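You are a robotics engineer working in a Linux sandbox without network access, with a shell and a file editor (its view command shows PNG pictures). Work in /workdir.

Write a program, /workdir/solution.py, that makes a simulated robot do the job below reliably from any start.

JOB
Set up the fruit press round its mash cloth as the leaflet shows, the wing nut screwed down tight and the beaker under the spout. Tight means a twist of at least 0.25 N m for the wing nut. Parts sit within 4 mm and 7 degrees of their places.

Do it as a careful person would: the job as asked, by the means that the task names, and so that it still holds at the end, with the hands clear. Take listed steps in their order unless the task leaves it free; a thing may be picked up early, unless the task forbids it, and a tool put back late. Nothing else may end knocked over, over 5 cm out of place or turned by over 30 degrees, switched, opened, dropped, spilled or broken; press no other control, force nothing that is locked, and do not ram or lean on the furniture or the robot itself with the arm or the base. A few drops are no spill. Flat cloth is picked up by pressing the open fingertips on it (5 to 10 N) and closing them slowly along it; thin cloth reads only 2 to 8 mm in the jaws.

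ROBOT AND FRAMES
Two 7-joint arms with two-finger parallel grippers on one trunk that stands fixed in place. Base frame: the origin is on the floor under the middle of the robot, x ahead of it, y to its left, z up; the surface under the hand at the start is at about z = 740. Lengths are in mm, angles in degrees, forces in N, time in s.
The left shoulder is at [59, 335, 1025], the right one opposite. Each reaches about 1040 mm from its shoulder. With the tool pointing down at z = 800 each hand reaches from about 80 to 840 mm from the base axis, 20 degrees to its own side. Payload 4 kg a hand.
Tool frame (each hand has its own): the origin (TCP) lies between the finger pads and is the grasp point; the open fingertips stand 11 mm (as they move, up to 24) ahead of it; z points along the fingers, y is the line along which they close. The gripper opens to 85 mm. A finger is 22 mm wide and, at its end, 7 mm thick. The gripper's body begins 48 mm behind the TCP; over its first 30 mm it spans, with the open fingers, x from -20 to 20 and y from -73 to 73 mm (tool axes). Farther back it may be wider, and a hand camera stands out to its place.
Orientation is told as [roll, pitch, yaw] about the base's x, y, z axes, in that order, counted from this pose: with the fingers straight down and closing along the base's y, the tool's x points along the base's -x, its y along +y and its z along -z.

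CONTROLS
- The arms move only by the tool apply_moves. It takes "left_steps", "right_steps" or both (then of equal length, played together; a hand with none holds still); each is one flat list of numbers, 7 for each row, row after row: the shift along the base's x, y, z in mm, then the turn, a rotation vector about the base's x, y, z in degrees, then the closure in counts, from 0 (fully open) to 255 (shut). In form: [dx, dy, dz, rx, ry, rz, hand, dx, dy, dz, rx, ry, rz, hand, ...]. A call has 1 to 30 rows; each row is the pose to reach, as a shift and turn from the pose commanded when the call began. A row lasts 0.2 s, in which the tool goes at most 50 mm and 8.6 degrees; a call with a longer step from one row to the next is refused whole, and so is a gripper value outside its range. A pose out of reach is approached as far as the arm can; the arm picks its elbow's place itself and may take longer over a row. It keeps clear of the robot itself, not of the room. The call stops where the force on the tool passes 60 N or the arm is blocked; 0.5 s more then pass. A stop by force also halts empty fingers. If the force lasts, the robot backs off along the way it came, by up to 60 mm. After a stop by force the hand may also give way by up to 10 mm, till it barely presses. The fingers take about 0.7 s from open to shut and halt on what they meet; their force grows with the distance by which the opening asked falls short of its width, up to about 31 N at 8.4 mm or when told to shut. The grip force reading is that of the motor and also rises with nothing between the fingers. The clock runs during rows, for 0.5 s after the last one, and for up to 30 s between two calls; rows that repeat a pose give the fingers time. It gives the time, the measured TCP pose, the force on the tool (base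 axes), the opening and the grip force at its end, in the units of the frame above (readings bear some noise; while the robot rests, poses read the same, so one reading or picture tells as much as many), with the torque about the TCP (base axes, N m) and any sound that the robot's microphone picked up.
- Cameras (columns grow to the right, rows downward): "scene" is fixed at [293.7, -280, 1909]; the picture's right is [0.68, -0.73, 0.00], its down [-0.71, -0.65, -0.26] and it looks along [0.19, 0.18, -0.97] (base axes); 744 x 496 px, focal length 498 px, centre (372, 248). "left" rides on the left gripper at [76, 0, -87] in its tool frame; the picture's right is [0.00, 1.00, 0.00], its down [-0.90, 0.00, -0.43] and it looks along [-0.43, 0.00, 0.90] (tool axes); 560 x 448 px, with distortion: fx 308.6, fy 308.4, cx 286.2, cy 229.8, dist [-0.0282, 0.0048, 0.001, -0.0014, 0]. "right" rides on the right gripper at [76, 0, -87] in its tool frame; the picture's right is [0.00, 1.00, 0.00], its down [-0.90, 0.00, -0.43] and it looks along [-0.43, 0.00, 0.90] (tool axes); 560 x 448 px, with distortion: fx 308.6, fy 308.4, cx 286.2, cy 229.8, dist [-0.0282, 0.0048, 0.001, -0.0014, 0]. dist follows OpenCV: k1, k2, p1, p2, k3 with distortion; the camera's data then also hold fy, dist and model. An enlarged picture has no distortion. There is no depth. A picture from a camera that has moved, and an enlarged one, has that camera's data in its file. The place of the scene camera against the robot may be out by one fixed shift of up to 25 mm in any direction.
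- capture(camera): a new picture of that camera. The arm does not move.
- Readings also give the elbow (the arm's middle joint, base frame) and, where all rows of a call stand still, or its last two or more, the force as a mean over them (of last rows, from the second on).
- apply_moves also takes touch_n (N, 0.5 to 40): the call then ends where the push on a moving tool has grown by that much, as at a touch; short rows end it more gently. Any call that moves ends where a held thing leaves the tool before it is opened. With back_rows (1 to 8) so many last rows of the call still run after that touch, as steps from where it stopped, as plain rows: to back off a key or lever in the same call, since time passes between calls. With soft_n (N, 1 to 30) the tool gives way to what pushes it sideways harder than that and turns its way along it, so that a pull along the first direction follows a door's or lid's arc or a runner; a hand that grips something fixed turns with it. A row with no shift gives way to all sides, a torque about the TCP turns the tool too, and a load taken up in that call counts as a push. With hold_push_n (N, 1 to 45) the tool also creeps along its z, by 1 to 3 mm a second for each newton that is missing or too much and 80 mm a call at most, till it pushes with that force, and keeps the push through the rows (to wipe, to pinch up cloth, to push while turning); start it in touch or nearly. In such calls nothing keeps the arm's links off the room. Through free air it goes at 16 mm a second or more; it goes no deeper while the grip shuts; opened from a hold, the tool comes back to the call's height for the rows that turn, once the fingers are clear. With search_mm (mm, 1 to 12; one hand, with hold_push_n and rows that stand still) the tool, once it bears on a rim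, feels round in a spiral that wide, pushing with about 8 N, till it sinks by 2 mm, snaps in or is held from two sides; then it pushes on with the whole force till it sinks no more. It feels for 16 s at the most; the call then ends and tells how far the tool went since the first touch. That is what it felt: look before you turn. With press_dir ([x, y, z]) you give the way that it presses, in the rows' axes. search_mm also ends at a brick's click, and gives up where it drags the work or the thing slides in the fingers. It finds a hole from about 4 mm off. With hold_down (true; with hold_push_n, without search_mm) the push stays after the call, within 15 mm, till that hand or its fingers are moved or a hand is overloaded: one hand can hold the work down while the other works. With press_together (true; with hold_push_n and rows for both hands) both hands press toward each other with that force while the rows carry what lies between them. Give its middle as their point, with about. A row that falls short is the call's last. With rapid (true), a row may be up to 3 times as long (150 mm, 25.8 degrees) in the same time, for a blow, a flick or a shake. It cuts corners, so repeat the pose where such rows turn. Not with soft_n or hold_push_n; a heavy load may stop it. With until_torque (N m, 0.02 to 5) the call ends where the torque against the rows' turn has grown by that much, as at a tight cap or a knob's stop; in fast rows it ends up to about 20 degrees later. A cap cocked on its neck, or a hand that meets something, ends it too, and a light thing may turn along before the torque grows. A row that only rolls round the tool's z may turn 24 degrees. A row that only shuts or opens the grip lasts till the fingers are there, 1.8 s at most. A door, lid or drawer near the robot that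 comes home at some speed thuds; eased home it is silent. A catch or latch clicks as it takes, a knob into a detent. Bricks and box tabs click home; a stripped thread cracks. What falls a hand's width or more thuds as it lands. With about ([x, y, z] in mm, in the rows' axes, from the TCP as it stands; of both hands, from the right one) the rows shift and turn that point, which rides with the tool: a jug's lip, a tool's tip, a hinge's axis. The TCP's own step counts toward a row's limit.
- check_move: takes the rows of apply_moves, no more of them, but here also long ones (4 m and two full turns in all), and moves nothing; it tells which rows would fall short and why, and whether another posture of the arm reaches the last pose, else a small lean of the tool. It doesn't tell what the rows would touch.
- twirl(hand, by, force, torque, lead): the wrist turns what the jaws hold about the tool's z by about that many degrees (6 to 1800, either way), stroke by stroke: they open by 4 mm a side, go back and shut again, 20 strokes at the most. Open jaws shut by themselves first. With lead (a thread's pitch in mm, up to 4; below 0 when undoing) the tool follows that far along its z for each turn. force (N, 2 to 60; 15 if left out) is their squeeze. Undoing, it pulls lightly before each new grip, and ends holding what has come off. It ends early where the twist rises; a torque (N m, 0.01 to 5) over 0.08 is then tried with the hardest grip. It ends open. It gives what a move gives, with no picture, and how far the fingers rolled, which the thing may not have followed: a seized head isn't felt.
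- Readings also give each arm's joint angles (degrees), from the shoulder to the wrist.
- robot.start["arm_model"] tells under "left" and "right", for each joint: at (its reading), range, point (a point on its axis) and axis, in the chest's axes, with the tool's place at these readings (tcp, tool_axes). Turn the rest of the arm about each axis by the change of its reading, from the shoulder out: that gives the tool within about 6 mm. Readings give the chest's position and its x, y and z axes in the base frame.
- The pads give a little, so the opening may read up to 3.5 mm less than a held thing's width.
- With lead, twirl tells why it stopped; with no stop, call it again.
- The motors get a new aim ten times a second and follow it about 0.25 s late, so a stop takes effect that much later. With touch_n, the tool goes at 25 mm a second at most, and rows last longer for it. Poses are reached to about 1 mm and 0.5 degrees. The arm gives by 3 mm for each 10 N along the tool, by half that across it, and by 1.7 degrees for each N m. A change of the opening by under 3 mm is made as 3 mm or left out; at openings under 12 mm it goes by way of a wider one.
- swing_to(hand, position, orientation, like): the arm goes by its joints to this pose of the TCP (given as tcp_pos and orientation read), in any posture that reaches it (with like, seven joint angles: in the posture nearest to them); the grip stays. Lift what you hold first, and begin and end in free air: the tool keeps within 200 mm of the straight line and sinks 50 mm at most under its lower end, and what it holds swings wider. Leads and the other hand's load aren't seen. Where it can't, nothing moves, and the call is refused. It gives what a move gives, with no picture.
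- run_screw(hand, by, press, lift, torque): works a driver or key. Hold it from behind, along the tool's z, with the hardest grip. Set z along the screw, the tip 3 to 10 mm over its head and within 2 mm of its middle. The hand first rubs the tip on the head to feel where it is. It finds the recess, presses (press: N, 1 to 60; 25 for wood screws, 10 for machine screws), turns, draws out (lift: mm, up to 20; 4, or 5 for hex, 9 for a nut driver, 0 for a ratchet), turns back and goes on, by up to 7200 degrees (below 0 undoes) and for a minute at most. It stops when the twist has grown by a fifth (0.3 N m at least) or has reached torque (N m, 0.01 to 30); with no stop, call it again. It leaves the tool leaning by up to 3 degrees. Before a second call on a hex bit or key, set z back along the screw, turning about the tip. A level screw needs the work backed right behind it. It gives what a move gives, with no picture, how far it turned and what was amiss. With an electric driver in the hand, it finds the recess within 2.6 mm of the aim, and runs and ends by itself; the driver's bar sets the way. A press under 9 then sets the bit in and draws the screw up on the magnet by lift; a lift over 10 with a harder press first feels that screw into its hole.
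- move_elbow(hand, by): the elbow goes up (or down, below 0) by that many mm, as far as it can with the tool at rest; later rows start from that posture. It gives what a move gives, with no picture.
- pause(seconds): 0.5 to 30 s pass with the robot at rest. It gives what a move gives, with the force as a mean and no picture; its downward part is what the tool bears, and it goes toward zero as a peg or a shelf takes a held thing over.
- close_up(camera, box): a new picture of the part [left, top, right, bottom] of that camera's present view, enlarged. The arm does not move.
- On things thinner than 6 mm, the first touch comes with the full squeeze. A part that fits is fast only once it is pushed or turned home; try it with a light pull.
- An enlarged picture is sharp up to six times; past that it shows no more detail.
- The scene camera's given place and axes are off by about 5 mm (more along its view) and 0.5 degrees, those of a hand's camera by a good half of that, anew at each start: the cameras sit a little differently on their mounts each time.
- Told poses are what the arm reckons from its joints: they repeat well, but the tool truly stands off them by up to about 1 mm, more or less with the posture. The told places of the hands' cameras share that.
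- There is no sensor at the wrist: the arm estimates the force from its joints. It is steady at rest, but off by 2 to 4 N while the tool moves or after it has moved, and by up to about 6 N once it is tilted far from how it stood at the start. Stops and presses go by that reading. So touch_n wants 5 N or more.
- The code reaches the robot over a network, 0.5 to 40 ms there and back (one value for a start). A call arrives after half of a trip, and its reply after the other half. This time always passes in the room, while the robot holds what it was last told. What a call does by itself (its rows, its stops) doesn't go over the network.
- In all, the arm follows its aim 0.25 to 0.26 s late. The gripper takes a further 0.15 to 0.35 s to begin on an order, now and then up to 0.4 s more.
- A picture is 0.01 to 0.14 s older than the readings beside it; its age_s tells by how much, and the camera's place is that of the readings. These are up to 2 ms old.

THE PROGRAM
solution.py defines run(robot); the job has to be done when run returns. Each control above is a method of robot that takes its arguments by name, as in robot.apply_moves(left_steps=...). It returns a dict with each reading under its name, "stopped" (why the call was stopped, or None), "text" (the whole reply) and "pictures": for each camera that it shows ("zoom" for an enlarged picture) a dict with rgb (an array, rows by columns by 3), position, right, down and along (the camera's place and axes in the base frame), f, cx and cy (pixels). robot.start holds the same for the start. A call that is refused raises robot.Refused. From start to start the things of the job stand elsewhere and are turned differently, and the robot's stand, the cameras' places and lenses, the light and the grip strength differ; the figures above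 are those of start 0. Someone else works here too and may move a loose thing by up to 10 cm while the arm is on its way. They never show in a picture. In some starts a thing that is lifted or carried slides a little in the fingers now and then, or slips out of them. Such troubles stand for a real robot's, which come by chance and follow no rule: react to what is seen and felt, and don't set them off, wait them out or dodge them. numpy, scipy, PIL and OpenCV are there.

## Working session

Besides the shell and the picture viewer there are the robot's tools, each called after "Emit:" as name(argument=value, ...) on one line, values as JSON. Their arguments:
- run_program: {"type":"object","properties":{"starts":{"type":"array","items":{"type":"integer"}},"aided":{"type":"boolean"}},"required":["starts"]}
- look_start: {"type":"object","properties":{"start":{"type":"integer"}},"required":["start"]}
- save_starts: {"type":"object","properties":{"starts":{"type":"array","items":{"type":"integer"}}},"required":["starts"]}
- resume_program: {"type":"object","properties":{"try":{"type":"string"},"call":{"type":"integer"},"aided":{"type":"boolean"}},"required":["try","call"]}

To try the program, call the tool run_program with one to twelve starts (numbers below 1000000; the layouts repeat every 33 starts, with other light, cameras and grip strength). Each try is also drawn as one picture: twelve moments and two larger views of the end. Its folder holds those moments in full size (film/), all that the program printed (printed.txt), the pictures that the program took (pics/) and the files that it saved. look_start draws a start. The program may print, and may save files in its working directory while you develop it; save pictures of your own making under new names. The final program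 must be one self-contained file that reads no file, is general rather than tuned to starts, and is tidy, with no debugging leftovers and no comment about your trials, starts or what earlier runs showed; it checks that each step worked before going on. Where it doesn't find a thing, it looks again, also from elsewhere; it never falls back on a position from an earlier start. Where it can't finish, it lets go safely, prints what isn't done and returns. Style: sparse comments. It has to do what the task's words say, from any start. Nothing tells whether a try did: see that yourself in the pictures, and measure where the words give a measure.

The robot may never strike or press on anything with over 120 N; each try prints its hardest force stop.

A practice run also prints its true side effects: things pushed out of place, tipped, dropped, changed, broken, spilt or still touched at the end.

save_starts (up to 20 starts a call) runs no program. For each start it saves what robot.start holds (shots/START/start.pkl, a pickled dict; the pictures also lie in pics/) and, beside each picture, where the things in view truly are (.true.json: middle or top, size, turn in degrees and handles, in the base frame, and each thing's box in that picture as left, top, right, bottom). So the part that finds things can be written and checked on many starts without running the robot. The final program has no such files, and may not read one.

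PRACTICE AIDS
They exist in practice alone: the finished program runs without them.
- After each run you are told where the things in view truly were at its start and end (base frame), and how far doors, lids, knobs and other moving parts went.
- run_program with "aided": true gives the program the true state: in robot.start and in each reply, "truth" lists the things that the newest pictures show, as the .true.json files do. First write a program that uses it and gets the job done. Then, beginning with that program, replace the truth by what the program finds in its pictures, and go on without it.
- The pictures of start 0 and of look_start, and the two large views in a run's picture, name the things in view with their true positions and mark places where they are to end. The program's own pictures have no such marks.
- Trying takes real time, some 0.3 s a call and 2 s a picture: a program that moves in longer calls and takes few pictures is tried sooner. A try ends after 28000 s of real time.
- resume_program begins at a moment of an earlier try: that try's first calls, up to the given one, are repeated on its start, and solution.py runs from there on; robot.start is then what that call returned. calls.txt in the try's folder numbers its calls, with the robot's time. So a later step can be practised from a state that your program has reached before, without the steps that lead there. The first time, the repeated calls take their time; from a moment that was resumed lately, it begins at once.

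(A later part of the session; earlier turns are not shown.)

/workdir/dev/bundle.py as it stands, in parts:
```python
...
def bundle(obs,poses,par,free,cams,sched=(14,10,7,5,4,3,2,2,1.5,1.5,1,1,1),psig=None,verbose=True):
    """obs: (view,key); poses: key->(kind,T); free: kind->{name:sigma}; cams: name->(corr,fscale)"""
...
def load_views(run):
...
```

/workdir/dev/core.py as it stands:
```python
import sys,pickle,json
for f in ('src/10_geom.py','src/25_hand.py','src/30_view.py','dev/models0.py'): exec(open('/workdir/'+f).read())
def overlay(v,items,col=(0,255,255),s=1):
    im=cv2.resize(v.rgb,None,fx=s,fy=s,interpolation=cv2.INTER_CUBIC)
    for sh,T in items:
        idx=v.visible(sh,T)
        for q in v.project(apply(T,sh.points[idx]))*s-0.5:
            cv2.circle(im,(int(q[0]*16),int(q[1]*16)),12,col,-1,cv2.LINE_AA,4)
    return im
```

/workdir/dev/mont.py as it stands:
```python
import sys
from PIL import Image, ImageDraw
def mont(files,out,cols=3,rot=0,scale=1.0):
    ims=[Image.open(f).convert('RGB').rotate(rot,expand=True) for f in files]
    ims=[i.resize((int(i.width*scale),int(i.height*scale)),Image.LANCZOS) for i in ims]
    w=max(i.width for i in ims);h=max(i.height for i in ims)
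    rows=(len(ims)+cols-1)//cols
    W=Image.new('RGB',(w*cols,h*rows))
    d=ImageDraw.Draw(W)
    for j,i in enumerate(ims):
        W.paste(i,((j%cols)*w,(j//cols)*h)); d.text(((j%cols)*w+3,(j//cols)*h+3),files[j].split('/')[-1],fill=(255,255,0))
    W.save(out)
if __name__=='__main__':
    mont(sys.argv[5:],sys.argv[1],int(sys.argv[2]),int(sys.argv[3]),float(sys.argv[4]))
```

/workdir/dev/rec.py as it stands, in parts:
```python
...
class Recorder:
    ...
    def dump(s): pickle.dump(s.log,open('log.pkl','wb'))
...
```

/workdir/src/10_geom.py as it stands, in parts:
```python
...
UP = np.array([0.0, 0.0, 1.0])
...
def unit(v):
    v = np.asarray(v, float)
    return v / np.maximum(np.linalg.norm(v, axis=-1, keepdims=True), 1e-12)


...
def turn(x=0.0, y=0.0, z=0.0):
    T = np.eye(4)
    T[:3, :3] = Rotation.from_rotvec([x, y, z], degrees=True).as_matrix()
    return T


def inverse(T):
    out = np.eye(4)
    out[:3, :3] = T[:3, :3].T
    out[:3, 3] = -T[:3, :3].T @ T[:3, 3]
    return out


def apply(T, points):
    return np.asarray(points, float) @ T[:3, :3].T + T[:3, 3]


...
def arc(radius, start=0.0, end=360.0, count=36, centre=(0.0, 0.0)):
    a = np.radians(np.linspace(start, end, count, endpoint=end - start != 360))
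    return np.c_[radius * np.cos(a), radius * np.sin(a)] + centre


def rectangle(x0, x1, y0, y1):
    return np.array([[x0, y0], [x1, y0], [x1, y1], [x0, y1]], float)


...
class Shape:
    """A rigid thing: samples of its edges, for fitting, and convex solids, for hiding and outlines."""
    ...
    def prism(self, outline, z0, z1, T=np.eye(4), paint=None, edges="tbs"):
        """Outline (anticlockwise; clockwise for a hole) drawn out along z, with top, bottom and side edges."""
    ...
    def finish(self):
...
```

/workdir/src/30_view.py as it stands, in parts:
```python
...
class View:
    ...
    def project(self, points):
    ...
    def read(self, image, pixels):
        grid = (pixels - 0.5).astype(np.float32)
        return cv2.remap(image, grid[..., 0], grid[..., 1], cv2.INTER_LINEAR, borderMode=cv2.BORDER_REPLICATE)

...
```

```bash
cd /workdir; P=runs/008_start2/pics; python3 dev/mont.py /tmp/m1.png 3 0 1.0 $P/004_right.png $P/011_right.png $P/018_right.png $P/020_zoom.png $P/022_right.png $P/024_zoom.png; python3 - <<'E'
import pickle
exec(open('/workdir/dev/bundle.py').read())
d=pickle.load(open('/workdir/dev/b2.pkl','rb'))
print(type(d))
for x in d: print(x)
E
```

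```text
<class 'tuple'>
{'block': {}, 'board': {'R': np.float64(54.96093846029216), 'g': np.float64(0.08591304384357436), 'w': np.float64(7.992407901717377), 'd': np.float64(7.586953367876805), 't': np.float64(11.520087856283212), 'h': np.float64(25.993330089297217), 'bx': np.float64(23.95345408857122)}, 'plate': {'R': 37, 't': 8, 'r': 15, 'h': 20, 'b': 8.3}, 'beaker': {'R': 24, 'h0': 49, 'h': 52, 'R2': 25, 'r': 21}, 'nut': {'R': 13.5, 'h': 18, 'b': 8.3, 'z1': 3, 'x2': 36, 'z2': 8, 'x3': 40, 'z3': 25, 'x4': 32, 'z4': 30, 'z5': 16, 'w': 3.8}, 'holder': {'x': 32, 'z0': 30.5, 'z1': 46}, 'basket': {'ri': np.float64(56.19382968819581), 'ro': np.float64(63.22658606887251), 'w': np.float64(10.42843817936294), 'h': np.float64(91.94260716051342), 'da': np.float64(25.20559991549813), 'lx0': np.float64(2.2859835882197896), 'lx1': np.float64(18.539347498997763), 'ly0': np.float64(63.01124893011194), 'ly1': np.float64(83.97004251820017), 'lz0': np.float64(73.1392412215509), 'lz1': np.float64(83.76185990778808), 'hr': np.float64(2.753299766091538), 'hx': np.float64(10.279054217338649), 'hy': np.float64(76.0286042797404), 'b0': np.float64(11.964402347911511), 'b1': np.float64(26.067305376051934), 'b2': np.float64(69.14946313793112), 'b3': np.float64(83.06964470456342), 'rb': np.float64(63.59747231547516)}, 'base': {'y0': np.float64(-165.26634195163774), 'y1': np.float64(109.59938859084228), 't': np.float64(11.918999795191107), 'R': np.float64(96.54104732686434), 'r': np.float64(96.41728157407387), 'z0': np.float64(74.7738159852725), 'z1': np.float64(93.05034078137484), 'zf': np.float64(80.99999686522463), 'rc': np.float64(53.16471658495664), 'zc': np.float64(139.99999290390065), 'rs': np.float64(6.869318161609199), 'rt': np.float64(5.274993863832768), 'zs': np.float64(246.0107918570933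), 'sw': np.float64(9.139016592308336), 'sy': np.float64(-113.17264304610713), 'sz0': np.float64(74.91029889463817), 'sz1': np.float64(86.67759927941579), 'rr': np.float64(27.81765767733752), 'ry': np.float64(-129.26016735450358)}}
{'base': ('base', array([[-1.93750529e-02, -9.99812204e-01,  4.04776521e-04,
         4.89183085e+02],
       [ 9.99812284e-01, -1.93750227e-02,  7.83535433e-05,
         3.43441594e+01],
       [-7.04962746e-05,  4.06218642e-04,  9.99999915e-01,
         7.39999737e+02],
       [ 0.00000000e+00,  0.00000000e+00,  0.00000000e+00,
         1.00000000e+00]])), 'basket': ('basket', array([[-7.63689976e-02, -9.97079623e-01,  3.34743690e-05,
         6.00735477e+02],
       [ 9.97079617e-01, -7.63689932e-02,  1.17754459e-04,
         1.94595116e+02],
       [-1.14854167e-04,  4.23694010e-05,  9.99999993e-01,
         7.40005623e+02],
       [ 0.00000000e+00,  0.00000000e+00,  0.00000000e+00,
         1.00000000e+00]])), 'board': ('board', array([[ 9.96629125e-01,  8.20389331e-02,  2.75205501e-05,
         3.80738039e+02],
       [-8.20389333e-02,  9.96629125e-01,  5.12289031e-06,
         2.39597453e+02],
       [-2.70075053e-05, -7.36337826e-06,  1.00000000e+00,
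         7.40000299e+02],
       [ 0.00000000e+00,  0.00000000e+00,  0.00000000e+00,
         1.00000000e+00]]))}
{'right': (array([[ 9.99996281e-01, -2.65436085e-03,  6.26822265e-04,
         3.25055436e-02],
       [ 2.65576681e-03,  9.99993936e-01, -2.25292733e-03,
        -2.68354542e+00],
       [-6.20838382e-04,  2.25458365e-03,  9.99997266e-01,
         7.20011162e-01],
       [ 0.00000000e+00,  0.00000000e+00,  0.00000000e+00,
         1.00000000e+00]]), np.float64(-0.0024435945713344866)), 'left': (array([[ 9.99999767e-01, -4.54111192e-04, -5.10425937e-04,
        -1.73247156e+00],
       [ 4.52402574e-04,  9.99994311e-01, -3.34258025e-03,
         2.16306614e-01],
       [ 5.11940936e-04,  3.34234856e-03,  9.99994283e-01,
         1.75769574e+00],
       [ 0.00000000e+00,  0.00000000e+00,  0.00000000e+00,
         1.00000000e+00]]), np.float64(0.0020819919668826647))}
[array([[ 3.45443723e-01,  8.65713005e-01,  3.62228695e-01,
         4.06226931e+02],
       [ 9.38433390e-01, -3.17281505e-01, -1.36657309e-01,
         6.34649580e+01],
       [-3.37754455e-03,  3.87134912e-01, -9.22016894e-01,
         1.15833853e+03],
       [ 0.00000000e+00,  0.00000000e+00,  0.00000000e+00,
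         1.00000000e+00]]), array([[ 3.45382284e-01,  8.65608576e-01,  3.62536717e-01,
         4.06385802e+02],
       [ 9.38456211e-01, -3.17201667e-01, -1.36685925e-01,
         6.34086680e+01],
       [-3.31925779e-03,  3.87433731e-01, -9.21891581e-01,
         1.15855882e+03],
       [ 0.00000000e+00,  0.00000000e+00,  0.00000000e+00,
         1.00000000e+00]]), array([[ 3.45491555e-01,  8.65539598e-01,  3.62597283e-01,
         4.06294241e+02],
       [ 9.38415174e-01, -3.17198267e-01, -1.36975258e-01,
         6.35043728e+01],
       [-3.54228035e-03,  3.87590587e-01, -9.21824815e-01,
         1.15842458e+03],
       [ 0.00000000e+00,  0.00000000e+00,  0.00000000e+00,
         1.00000000e+00]]), array([[ 8.68870834e-01,  4.13760200e-01,  2.71782950e-01,
         4.17200126e+02],
       [ 4.95025970e-01, -7.30157294e-01, -4.70977298e-01,
         1.56086931e+02],
       [ 3.57264212e-03,  5.43758056e-01, -8.39234420e-01,
         1.13801479e+03],
       [ 0.00000000e+00,  0.00000000e+00,  0.00000000e+00,
         1.00000000e+00]]), array([[ 9.39236015e-01, -3.03536086e-01, -1.60317040e-01,
         5.27575130e+02],
       [-3.43271794e-01, -8.29928657e-01, -4.39753227e-01,
         1.42366892e+02],
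       [ 4.29267537e-04,  4.68064386e-01, -8.83694261e-01,
         1.14849107e+03],
       [ 0.00000000e+00,  0.00000000e+00,  0.00000000e+00,
         1.00000000e+00]]), array([[ 1.73763427e-01, -9.38132752e-01, -2.99521638e-01,
         5.46838686e+02],
       [-9.84786383e-01, -1.65088888e-01, -5.42350266e-02,
         4.51284957e+01],
       [ 1.43196057e-03,  3.04388895e-01, -9.52546770e-01,
         1.16489721e+03],
       [ 0.00000000e+00,  0.00000000e+00,  0.00000000e+00,
         1.00000000e+00]]), array([[-8.67283935e-01, -4.57823717e-01, -1.95489183e-01,
         5.32383955e+02],
       [-4.97798788e-01,  8.00639151e-01,  3.33426630e-01,
        -4.16965896e+01],
       [ 3.86567415e-03,  3.86489838e-01, -9.22285564e-01,
         1.15797655e+03],
       [ 0.00000000e+00,  0.00000000e+00,  0.00000000e+00,
         1.00000000e+00]]), array([[-9.38494239e-01,  2.53057662e-01,  2.34926334e-01,
         4.21884290e+02],
       [ 3.45294782e-01,  6.87253733e-01,  6.39103919e-01,
        -1.44866336e+02],
       [ 2.76143313e-04,  6.80914184e-01, -7.32363160e-01,
         1.10864592e+03],
       [ 0.00000000e+00,  0.00000000e+00,  0.00000000e+00,
         1.00000000e+00]]), array([[-9.38549628e-01,  2.53128784e-01,  2.34628247e-01,
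         4.22062533e+02],
       [ 3.45143564e-01,  6.86915850e-01,  6.39548697e-01,
        -1.44903446e+02],
       [ 7.18321946e-04,  6.81228621e-01, -7.32070386e-01,
         1.10882528e+03],
       [ 0.00000000e+00,  0.00000000e+00,  0.00000000e+00,
         1.00000000e+00]]), array([[-9.38474010e-01,  2.53591380e-01,  2.34431109e-01,
         4.22287749e+02],
       [ 3.45348723e-01,  6.87372313e-01,  6.38947229e-01,
        -1.45023261e+02],
       [ 8.90055588e-04,  6.80595853e-01, -7.32658511e-01,
         1.10881337e+03],
       [ 0.00000000e+00,  0.00000000e+00,  0.00000000e+00,
         1.00000000e+00]]), array([[-8.64081739e-01,  2.29798534e-01,  4.47834102e-01,
         3.52442772e+02],
       [ 5.03344543e-01,  3.89796568e-01,  7.71169830e-01,
        -2.00068834e+02],
       [ 2.64950046e-03,  8.91768619e-01, -4.52483934e-01,
         1.02683703e+03],
       [ 0.00000000e+00,  0.00000000e+00,  0.00000000e+00,
         1.00000000e+00]]), array([[-8.63902222e-01,  2.29726528e-01,  4.48217216e-01,
         3.52423320e+02],
       [ 5.03655291e-01,  3.90371963e-01,  7.70675728e-01,
        -2.00400282e+02],
       [ 2.07322430e-03,  8.91535447e-01, -4.52946188e-01,
         1.02703426e+03],
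       [ 0.00000000e+00,  0.00000000e+00,  0.00000000e+00,
         1.00000000e+00]]), array([[-8.63540402e-01,  2.28881943e-01,  4.49345112e-01,
         3.53066012e+02],
       [ 5.04278123e-01,  3.89743090e-01,  7.70586724e-01,
        -2.00451455e+02],
       [ 1.24423430e-03,  8.92027679e-01, -4.51979061e-01,
         1.02754540e+03],
       [ 0.00000000e+00,  0.00000000e+00,  0.00000000e+00,
         1.00000000e+00]]), array([[ 4.98304663e-01, -4.31427649e-01, -7.52038993e-01,
         4.78289883e+02],
       [-8.66999631e-01, -2.45933495e-01, -4.33391689e-01,
         5.31810700e+01],
       [ 2.02558027e-03,  8.67978629e-01, -4.96597420e-01,
         1.03931113e+03],
       [ 0.00000000e+00,  0.00000000e+00,  0.00000000e+00,
         1.00000000e+00]]), array([[-3.40243618e-01,  8.31858803e-01,  4.38457766e-01,
         5.27189670e+02],
       [ 9.40337258e-01,  3.01165868e-01,  1.58319177e-01,
         1.98757487e+02],
       [-3.49313104e-04,  4.66165263e-01, -8.84697590e-01,
         1.01382334e+03],
       [ 0.00000000e+00,  0.00000000e+00,  0.00000000e+00,
         1.00000000e+00]]), array([[-9.99990865e-01,  4.07220765e-03,  1.29923896e-03,
         6.00542059e+02],
       [ 4.02105117e-03,  7.93103553e-01,  6.09073547e-01,
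         1.14154241e+02],
       [ 1.44984292e-03,  6.09073207e-01, -7.93112682e-01,
         9.96981405e+02],
       [ 0.00000000e+00,  0.00000000e+00,  0.00000000e+00,
         1.00000000e+00]]), array([[-1.75484303e-01, -8.70408829e-01, -4.59993185e-01,
         6.75782216e+02],
       [-9.84481114e-01,  1.55853838e-01,  8.06629896e-02,
         2.16080454e+02],
       [ 1.48192503e-03,  4.67009692e-01, -8.84250955e-01,
         1.01337225e+03],
       [ 0.00000000e+00,  0.00000000e+00,  0.00000000e+00,
         1.00000000e+00]]), array([[ 9.99993578e-01, -2.15709830e-03,  2.86194797e-03,
         5.97348046e+02],
       [ 3.70837393e-04, -7.32005189e-01, -6.81298955e-01,
         3.58521965e+02],
       [ 3.56458958e-03,  6.81295641e-01, -7.31999688e-01,
         9.85383521e+02],
       [ 0.00000000e+00,  0.00000000e+00,  0.00000000e+00,
         1.00000000e+00]]), array([[ 6.46089404e-01,  5.14141904e-01,  5.64115755e-01,
         4.85588375e+02],
       [ 7.63256945e-01, -4.32590947e-01, -4.79899894e-01,
         3.20795163e+02],
       [-2.70527620e-03,  7.40623504e-01, -6.71914806e-01,
         9.74490155e+02],
       [ 0.00000000e+00,  0.00000000e+00,  0.00000000e+00,
         1.00000000e+00]]), array([[-3.36241434e-01,  8.31397927e-01,  4.42401610e-01,
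         3.44493305e+02],
       [ 9.41773366e-01,  2.97905280e-01,  1.55933868e-01,
         2.13201402e+02],
       [-2.15068083e-03,  4.69073481e-01, -8.83156523e-01,
         9.40032412e+02],
       [ 0.00000000e+00,  0.00000000e+00,  0.00000000e+00,
         1.00000000e+00]]), array([[-9.99987492e-01,  1.83211105e-03,  4.65391257e-03,
         4.10140952e+02],
       [ 4.29004295e-03,  7.92542470e-01,  6.09801631e-01,
         1.38662395e+02],
       [-2.57119906e-03,  6.09813969e-01, -7.92540417e-01,
         9.26353599e+02],
       [ 0.00000000e+00,  0.00000000e+00,  0.00000000e+00,
         1.00000000e+00]]), array([[-1.79777802e-01, -8.69574896e-01, -4.59912428e-01,
         4.75011041e+02],
       [-9.83704885e-01,  1.59943066e-01,  8.21152547e-02,
         2.27950820e+02],
       [ 2.15443993e-03,  4.67180602e-01, -8.84159286e-01,
         9.40162626e+02],
       [ 0.00000000e+00,  0.00000000e+00,  0.00000000e+00,
         1.00000000e+00]]), array([[ 9.99974158e-01, -6.30174317e-03, -3.45989046e-03,
         4.07394166e+02],
       [-7.10044830e-03, -7.90406165e-01, -6.12541981e-01,
         3.36886446e+02],
       [ 1.12536350e-03,  6.12550718e-01, -7.90430485e-01,
         9.25554501e+02],
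       [ 0.00000000e+00,  0.00000000e+00,  0.00000000e+00,
         1.00000000e+00]]), array([[ 9.99987774e-01, -4.48003562e-03, -2.09322932e-03,
         4.08700000e+02],
       [-4.81946240e-03, -7.88236377e-01, -6.15353708e-01,
         3.37800000e+02],
       [ 1.10684704e-03,  6.15356273e-01, -7.88248331e-01,
         9.26800000e+02],
       [ 0.00000000e+00,  0.00000000e+00,  0.00000000e+00,
         1.00000000e+00]]), array([[ 9.99988048e-01, -4.39949334e-03, -2.13253256e-03,
         4.08700000e+02],
       [-4.78024172e-03, -7.88285201e-01, -6.15291468e-01,
         3.37900000e+02],
       [ 1.02592686e-03,  6.15294308e-01, -7.88296811e-01,
         9.26800000e+02],
       [ 0.00000000e+00,  0.00000000e+00,  0.00000000e+00,
         1.00000000e+00]]), array([[ 9.99987940e-01, -4.39949275e-03, -2.18253183e-03,
         4.08700000e+02],
       [-4.81100552e-03, -7.88285066e-01, -6.15291402e-01,
         3.37900000e+02],
       [ 9.86512815e-04,  6.15294482e-01, -7.88296726e-01,
         9.26800000e+02],
       [ 0.00000000e+00,  0.00000000e+00,  0.00000000e+00,
         1.00000000e+00]]), array([[ 9.99988286e-01, -4.36008015e-03, -2.10176874e-03,
         4.08700000e+02],
       [-4.73024356e-03, -7.88285388e-01, -6.15291615e-01,
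         3.37900000e+02],
       [ 1.02592717e-03,  6.15294349e-01, -7.88296779e-01,
         9.26800000e+02],
       [ 0.00000000e+00,  0.00000000e+00,  0.00000000e+00,
         1.00000000e+00]]), array([[ 9.99988048e-01, -4.39949334e-03, -2.13253256e-03,
         4.08700000e+02],
       [-4.78024172e-03, -7.88285201e-01, -6.15291468e-01,
         3.37900000e+02],
       [ 1.02592686e-03,  6.15294308e-01, -7.88296811e-01,
         9.26800000e+02],
       [ 0.00000000e+00,  0.00000000e+00,  0.00000000e+00,
         1.00000000e+00]]), array([[ 9.99988048e-01, -4.39949334e-03, -2.13253256e-03,
         4.08700000e+02],
       [-4.78024172e-03, -7.88285201e-01, -6.15291468e-01,
         3.37900000e+02],
       [ 1.02592686e-03,  6.15294308e-01, -7.88296811e-01,
         9.26800000e+02],
       [ 0.00000000e+00,  0.00000000e+00,  0.00000000e+00,
         1.00000000e+00]])]
[array([307.89109183, 307.69155126]), array([844.55544144, 844.55544144]), array([851.73890179, 851.73890179]), array([307.89109183, 307.69155126]), array([307.89109183, 307.69155126]), array([307.89109183, 307.69155126]), array([307.89109183, 307.69155126]), array([307.89109183, 307.69155126]), array([844.55544144, 844.55544144]), array([851.73890179, 851.73890179]), array([307.89109183, 307.69155126]), array([844.55544144, 844.55544144]), array([851.73890179, 851.73890179]), array([307.89109183, 307.69155126]), array([309.24000146, 309.03958668]), array([309.24000146, 309.03958668]), array([309.24000146, 309.03958668]), array([309.24000146, 309.03958668]), array([309.24000146, 309.03958668]), array([309.24000146, 309.03958668]), array([309.24000146, 309.03958668]), array([309.24000146, 309.03958668]), array([309.24000146, 309.03958668]), array([308.6, 308.4]), array([308.6, 308.4]), array([308.6, 308.4]),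 array([308.6, 308.4]), array([308.6, 308.4]), array([308.6, 308.4])]
```

View /tmp/m1.png

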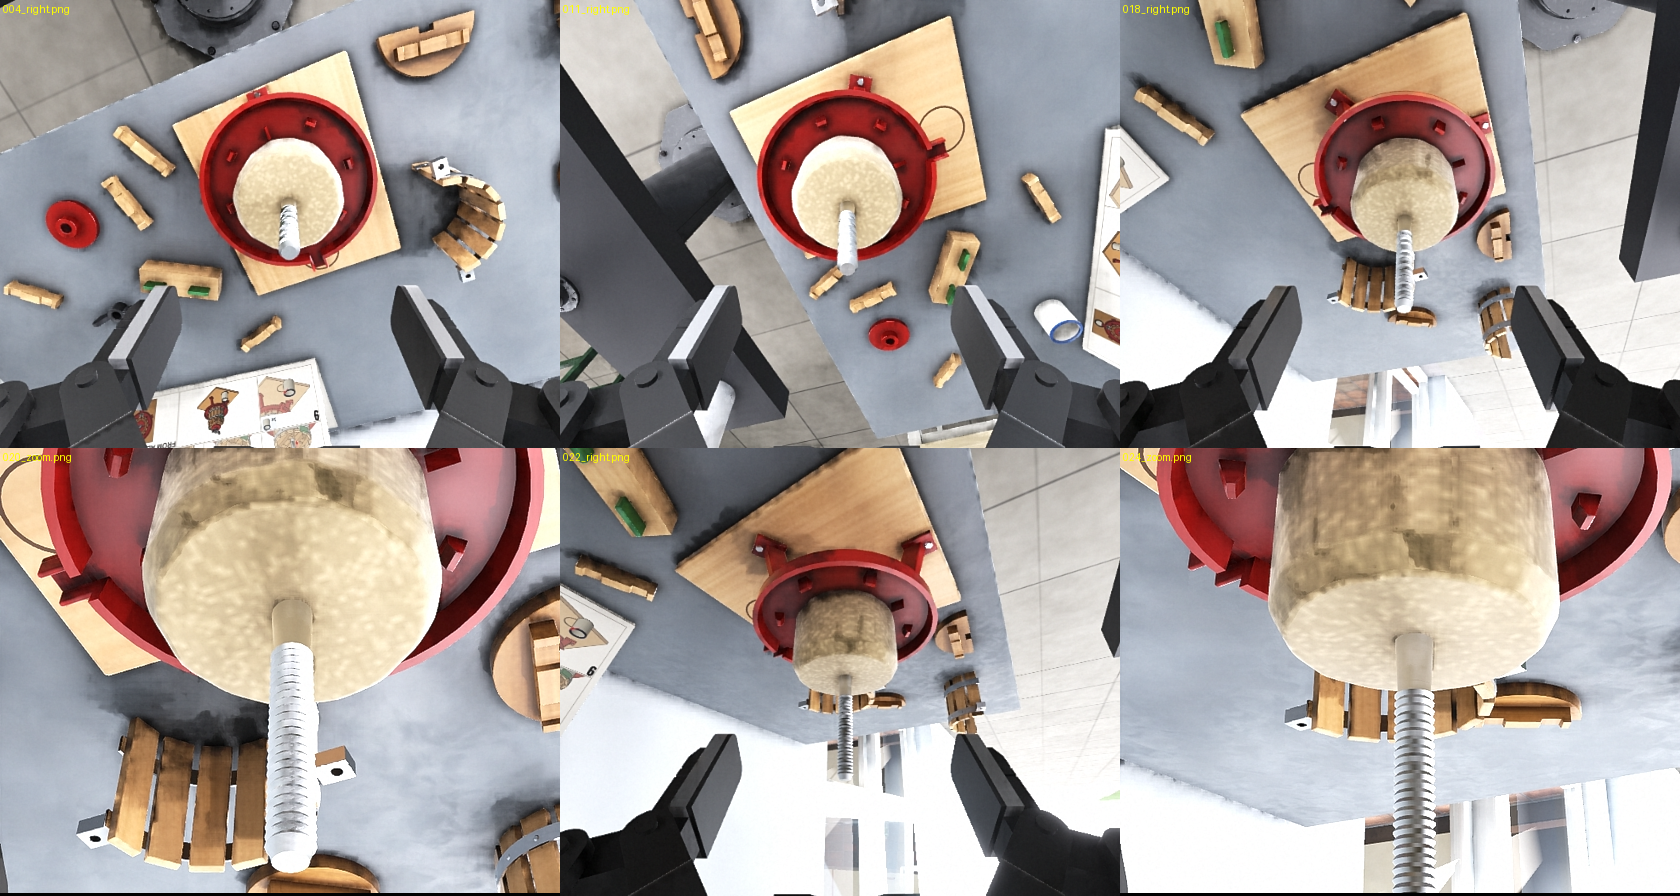

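```bash
cd /workdir; cat > dev/rv.py <<'E'
exec(open('/workdir/dev/bundle.py').read())
def rectv(v,T,ex,ey,O,xr,yr,s=5,grid=10):
    xs=np.arange(xr[0],xr[1],1/s); ys=np.arange(yr[1],yr[0],-1/s)
    X,Y=np.meshgrid(xs,ys)
    Pn=apply(T,np.array(O,float)+X[...,None]*np.array(ex,float)+Y[...,None]*np.array(ey,float))
    uv=v.project(Pn).astype(np.float32)-0.5
    im=cv2.remap(v.rgb,uv[...,0],uv[...,1],cv2.INTER_CUBIC)
    ov=im.copy()
    for x in range(int(np.ceil(xr[0]/grid))*grid,int(xr[1]),grid):
        u=int(round((x-xr[0])*s)); cv2.line(ov,(u,0),(u,im.shape[0]),(0,255,255) if x else (255,255,0),1)
    for y in range(int(np.ceil(yr[0]/grid))*grid,int(yr[1]),grid):
        w=int(round((yr[1]-y)*s)); cv2.line(ov,(0,w),(im.shape[1],w),(0,255,255) if y else (255,255,0),1)
    im=cv2.addWeighted(im,0.75,ov,0.25,0)
    for x in range(int(np.ceil(xr[0]/grid))*grid,int(xr[1]),grid*(1 if s*grid>35 else 2)):
        cv2.putText(im,str(x),(int((x-xr[0])*s)-8,12),0,0.38,(255,255,0),1)
    for y in range(int(np.ceil(yr[0]/grid))*grid,int(yr[1]),grid*(1 if s*grid>25 else 2)):
        cv2.putText(im,str(y),(0,int((yr[1]-y)*s)+4),0,0.38,(255,255,0),1)
    return im
def save(ims,out,cols=2):
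    w=max(i.shape[1] for i in ims);h=max(i.shape[0] for i in ims)
    rows=(len(ims)+cols-1)//cols
    W=np.zeros((h*rows,w*cols,3),np.uint8)
    for j,i in enumerate(ims): W[(j//cols)*h:(j//cols)*h+i.shape[0],(j%cols)*w:(j%cols)*w+i.shape[1]]=i
    cv2.imwrite(out,W[...,::-1])
E
cat > /tmp/a.py <<'E'
exec(open('/workdir/dev/rv.py').read())
par,poses,cams,VP,VF=pickle.load(open('/workdir/dev/b2.pkl','rb'))
V=load_views('/workdir/runs/008_start2')
for v,p,f in zip(V,VP,VF): v.pose=p; v.focal=f
T=poses['base'][1]
# side views: plane through the axis facing the camera
ims=[]
for i in (12,11,13):
    v=V[i]; e=apply(inverse(T),v.eye); d=unit(np.r_[e[:2],0]); ex=np.cross(UP,d)
    ims.append(rectv(v,T,ex,UP,(0,0,0),(-70,70),(60,255),s=4))
save(ims,'/tmp/m1.png',3)
ims=[rectv(V[i],T,(1,0,0),(0,1,0),(0,0,84),(-105,105),(-120,105),s=3.6) for i in (0,5,6,4)]
save(ims,'/tmp/m2.png',2)
E
python3 /tmp/a.py
```

```text
(no output)
```

View /tmp/m1.png

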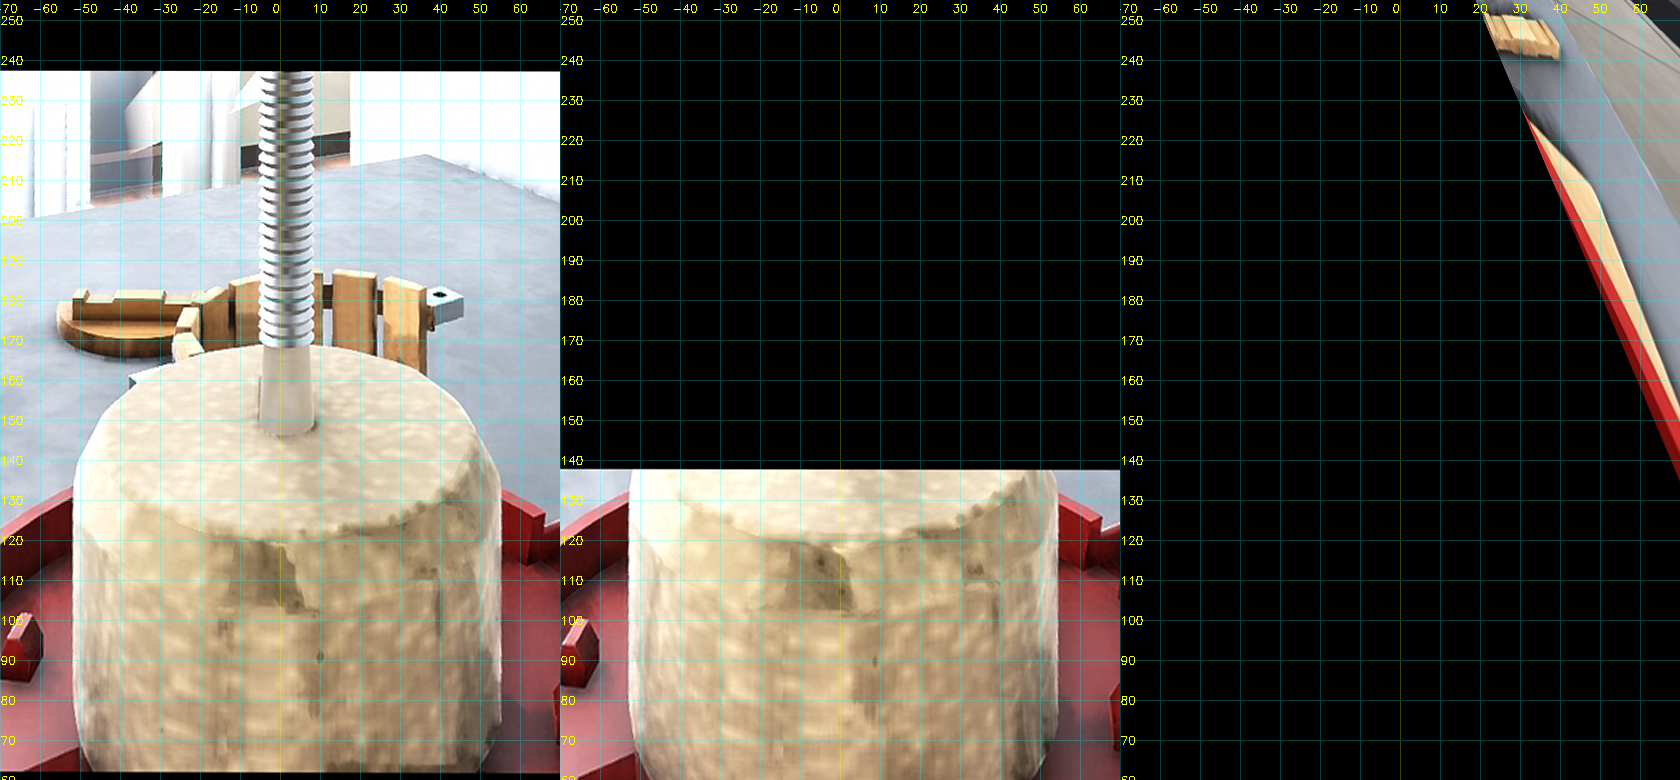

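View /tmp/m2.png

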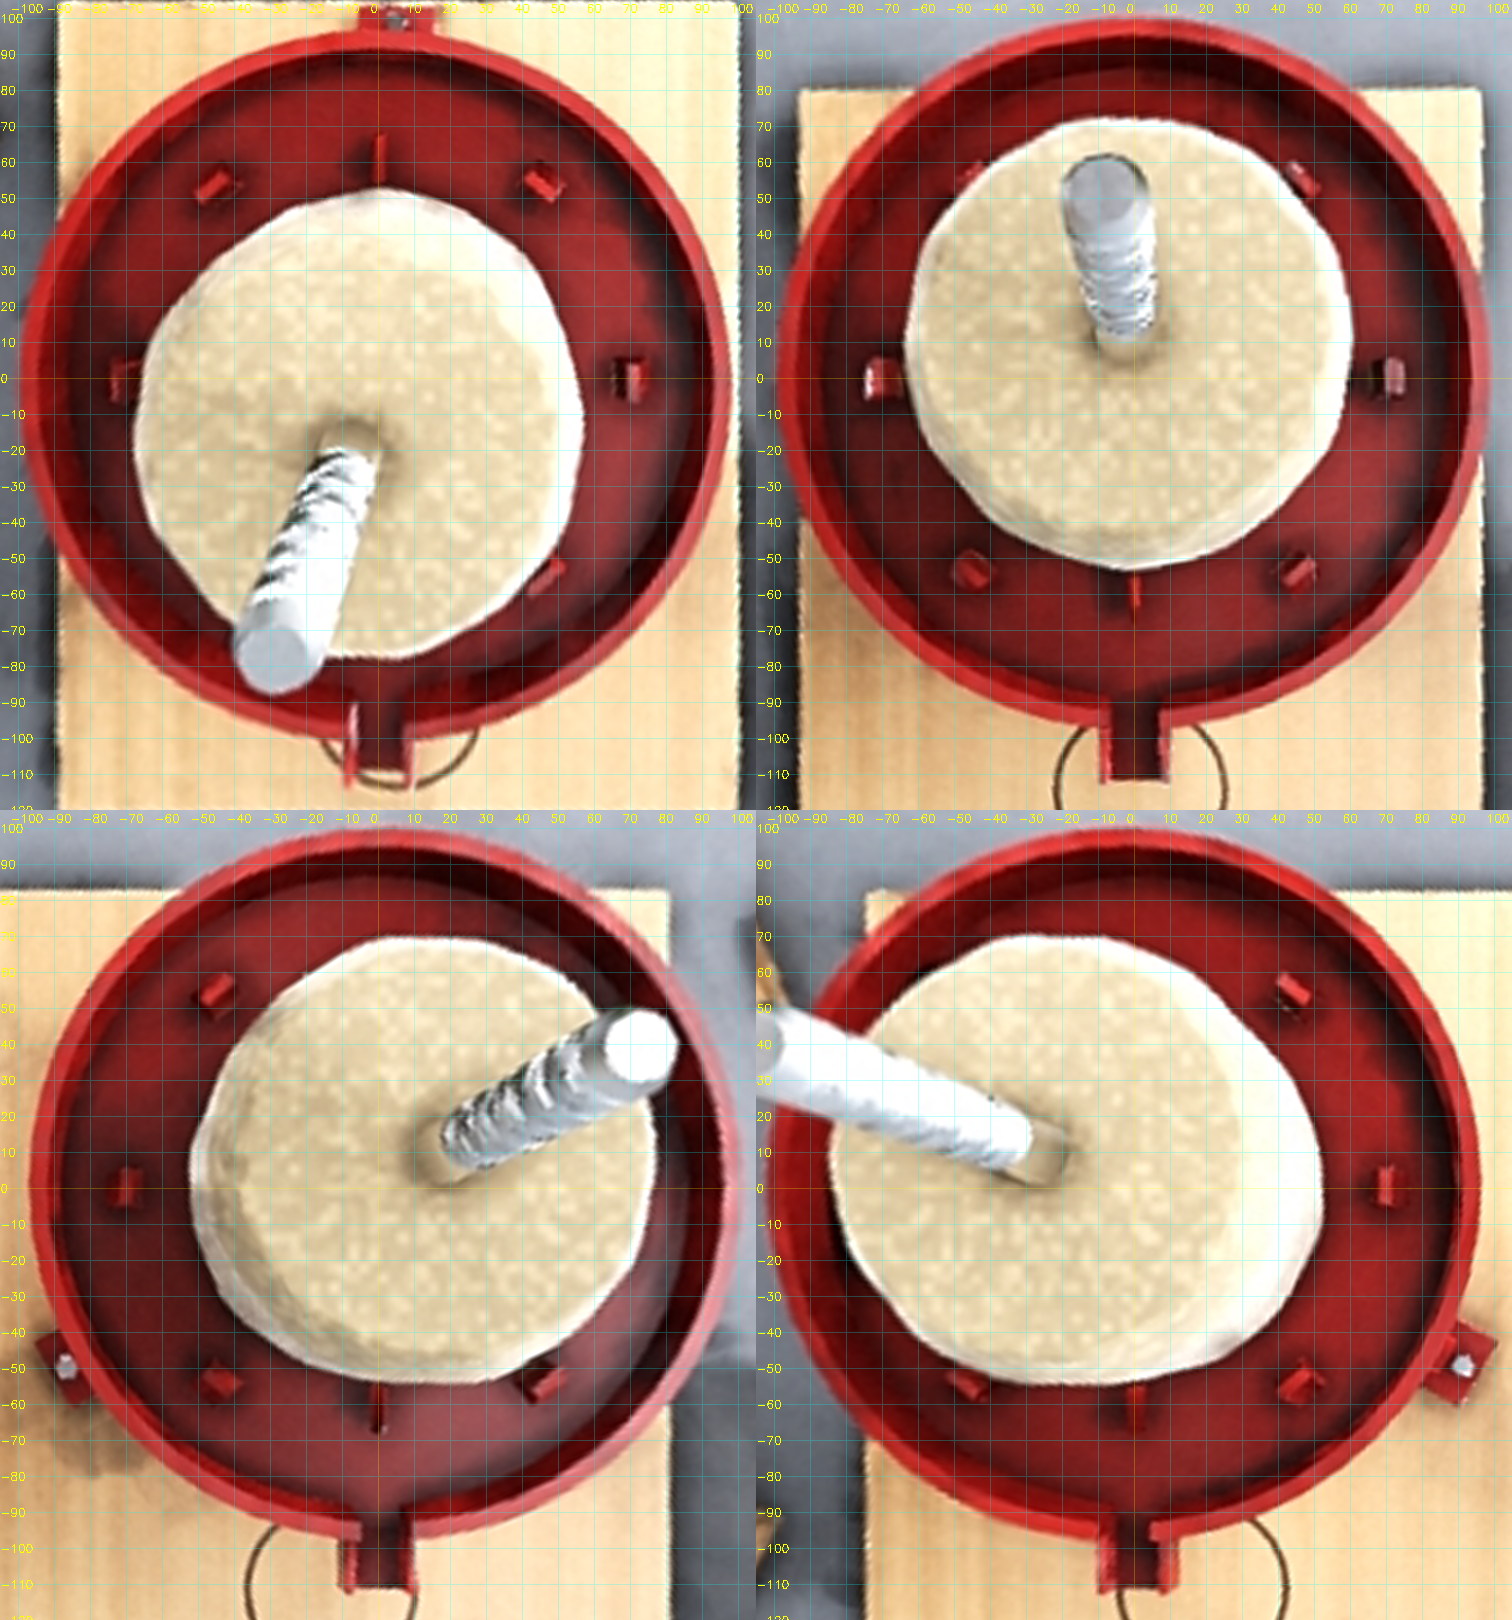

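```bash
cd /workdir; cat > /tmp/a.py <<'E'
exec(open('/workdir/dev/rv.py').read())
def base(p):
    s=Shape(4.0)
    s.prism(rectangle(-115,115,p['y0'],p['y1']),0,p['t'],paint='wood',edges='ts')
    s.prism(arc(p['R'],-84,264,48),p['z0'],p['z1'],edges='tbs')
    s.prism(arc(p['r'],-84,264,48)[::-1],p['zf'],p['z1'],edges='tb')
    s.prism(arc(p['R'],count=24),p['z0'],p['zf'],edges='',paint='red')
    o=arc(p['R'],count=24); i=arc(p['r'],count=24)
    for k in range(24): s.prism([i[k-1],o[k-1],o[k],i[k]],p['zf'],p['z1'],edges='',paint='red')
    s.prism(arc(p['rc'],count=24),p['zf'],138,paint='cloth',edges='s')
    s.prism(arc(47,count=24),138,150,paint='cloth',edges='')
    s.prism(arc(p['rs'],count=24,centre=(p['sx'],p['sy0'])),172,p['zs']-3,paint='steel',edges='s')
    s.prism(arc(p['rt'],count=12,centre=(p['sx'],p['sy0'])),p['zs']-3,p['zs'],paint='steel',edges='t')
    for k in (1,-1): s.prism(rectangle(*sorted((k*p['sw'],k*p['si'])),p['sy'],-p['R']+1),p['sz0'],p['sz1'],paint='red')
    s.prism(arc(p['rr'],centre=(0,p['ry'])),p['t']-1,p['t'],edges='t')
    s.prism(arc(p['rr2'],centre=(0,p['ry'])),p['t']-1,p['t'],edges='t')
    s.spacing=2
    for a in (0,50,130,180,230,310):
        s.prism([(p['g0'],p['zf']),(p['g3'],p['zf']),(p['g3'],p['gz']),(p['g2'],p['gz']),(p['g0'],p['gz1'])],-p['gw'],p['gw'],turn(z=a)@ON_EDGE,'red')
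    for k in (1,-1): s.prism(rectangle(-p['fw'],p['fw'],*sorted((k*p['f0'],k*p['f1']))),p['zf'],p['fz'],paint='red')
    return s.finish()
par,poses,cams,VP,VF=pickle.load(open('/workdir/dev/b2.pkl','rb'))
V=load_views('/workdir/runs/008_start2')
par['base'].update(r=91.5,R=96.5,z0=77,zf=81,rr=27,rr2=25,ry=-126,si=6,sx=0,sy0=0,g0=64.5,g2=69,g3=72,gz=93,gz1=86,gw=5,fw=1,f0=55,f1=65,fz=88)
free={'base':{k:1.5 for k in par['base'] if k not in('zc',)}}
poses={'base':poses['base']}; cams={'right':cams['right']}
S=bundle([(v,'base') for v in V[:14]],poses,par,free,cams,sched=(3,3,2,2,1.5,1.5,1,1,1))
T=poses['base'][1]
pickle.dump((par,poses,cams,[v.pose for v in V],[v.focal for v in V]),open('/workdir/dev/b3.pkl','wb'))
save([overlay(V[i],[(S['base'],T)],s=1.5) for i in (1,9,11,8)],'/tmp/m1.png',2)
E
python3 /tmp/a.py
```

```text
inl [0.94 0.94 0.96 0.89 0.91 0.93 0.95 0.93 0.86 0.92 0.85 0.89 0.9  0.98]
nu rms [0.13  0.068 0.071 0.012 0.021 0.01 ]
right [ 0.14 -2.85 -0.63  0.07  0.05  0.07] -0.0022
base [489.54  34.46 740.  ] 91.2
base {'y0': -164.93, 'y1': 109.92, 't': 13.2, 'R': 96.91, 'r': 91.83, 'z0': 79.77, 'z1': 92.95, 'zf': 81.0, 'rc': 53.13, 'zc': 140.0, 'rs': 6.93, 'rt': 5.23, 'zs': 246.53, 'sw': 9.47, 'sy': -112.51, 'sz0': 75.16, 'sz1': 86.18, 'rr': 26.46, 'ry': -127.18, 'rr2': 26.41, 'si': 7.23, 'sx': 0.02, 'sy0': 0.05, 'g0': 65.81, 'g2': 69.0, 'g3': 72.0, 'gz': 89.8, 'gz1': 84.49, 'gw': 4.93, 'fw': -0.0, 'f0': 54.74, 'f1': 67.66, 'fz': 89.8}
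```

View /tmp/m1.png

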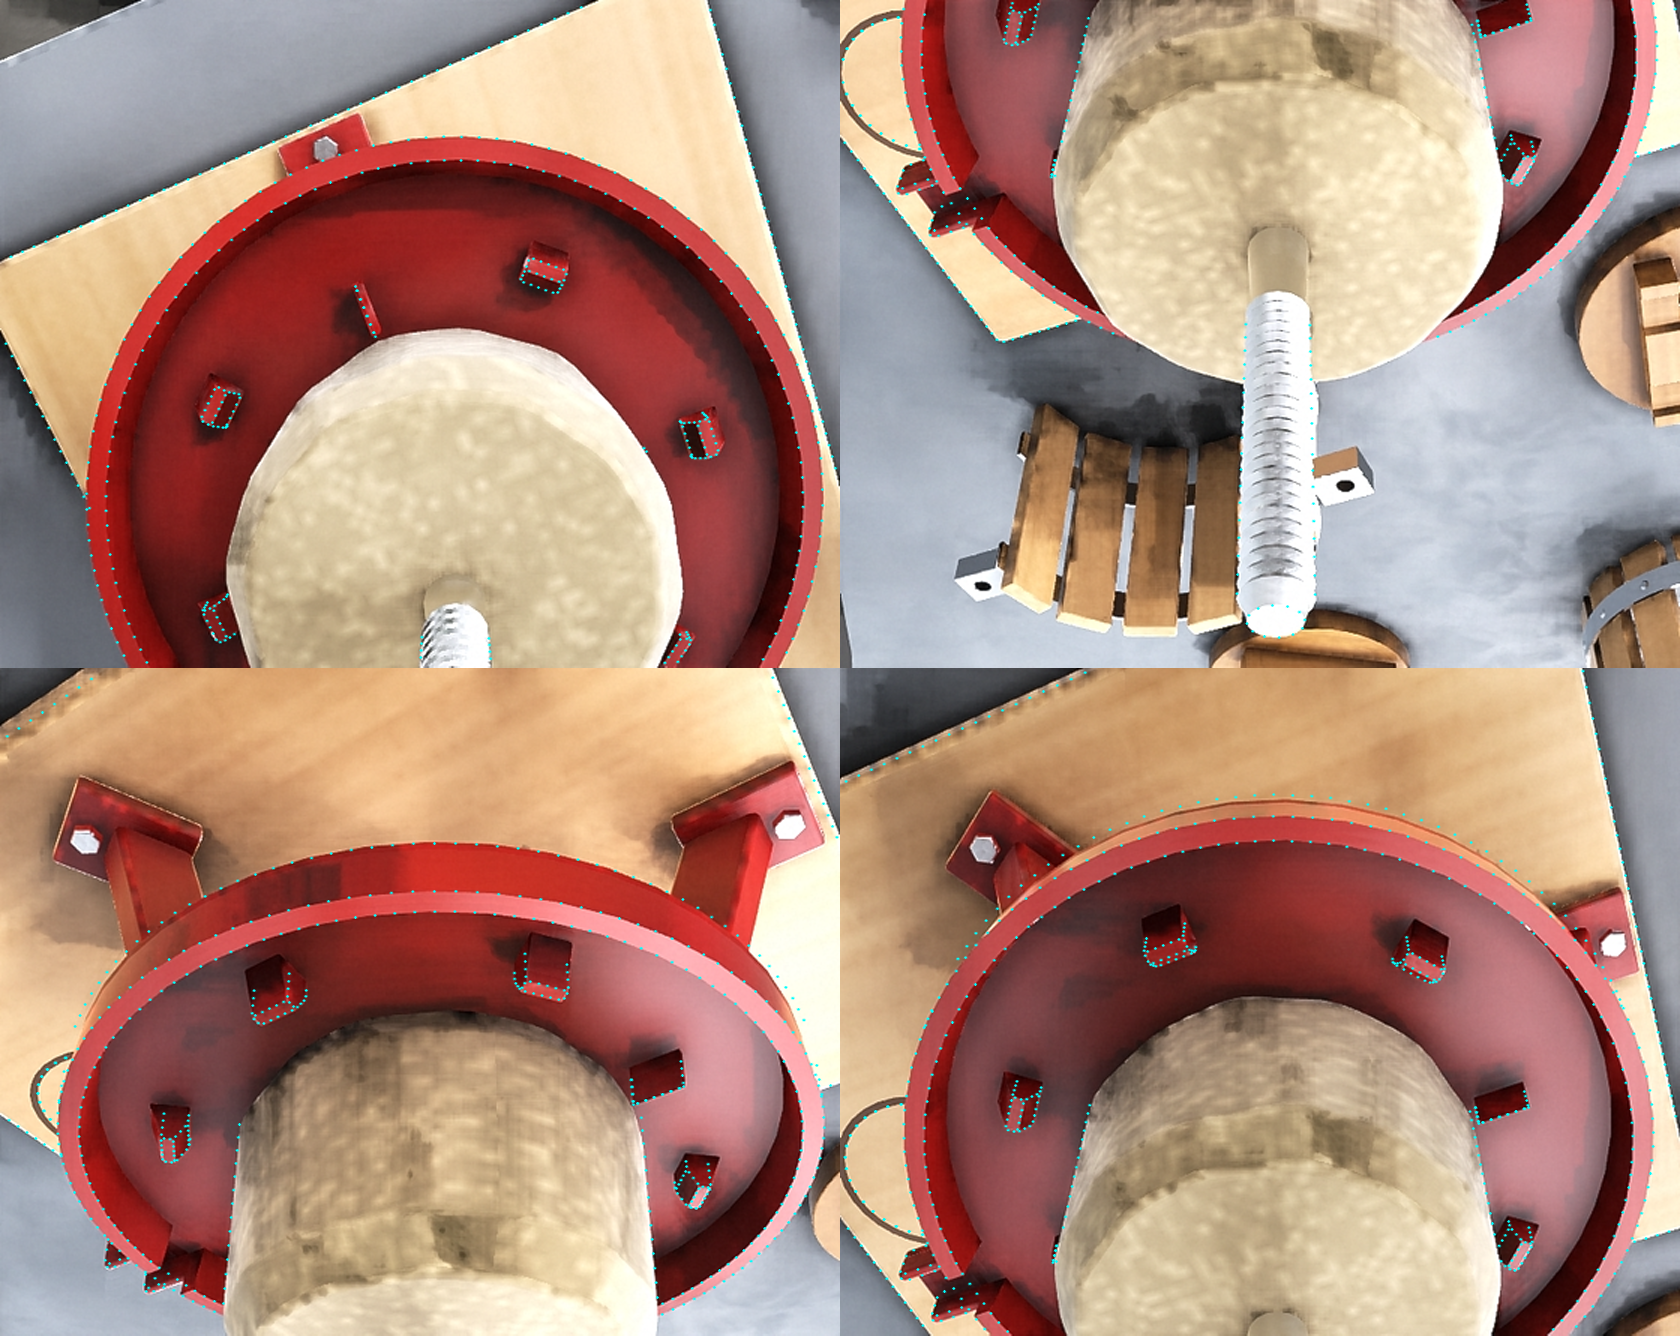

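```bash
cd /workdir; cat > /tmp/a.py <<'E'
exec(open('/workdir/dev/rv.py').read())
par,poses,cams,VP,VF=pickle.load(open('/workdir/dev/b3.pkl','rb'))
V=load_views('/workdir/runs/008_start2')
for v,p,f in zip(V,VP,VF): v.pose=p; v.focal=f
T=poses['base'][1]
ims=[rectv(V[i],T,(1,0,0),(0,1,0),(0,0,12),(-45,45),(-170,-90),s=6) for i in (4,5,6)]
ims+=[rectv(V[i],T,(0,1,0),(0,0,1),(0,0,0),(40,130),(50,110),s=6,grid=5) for i in (11,8)]
ims+=[rectv(V[i],T,(1,0,0),(0,0,1),(0,0,0),(-45,45),(60,120),s=6,grid=5) for i in (0,)]
save(ims,'/tmp/m1.png',3)
E
python3 /tmp/a.py
```

```text
(no output)
```

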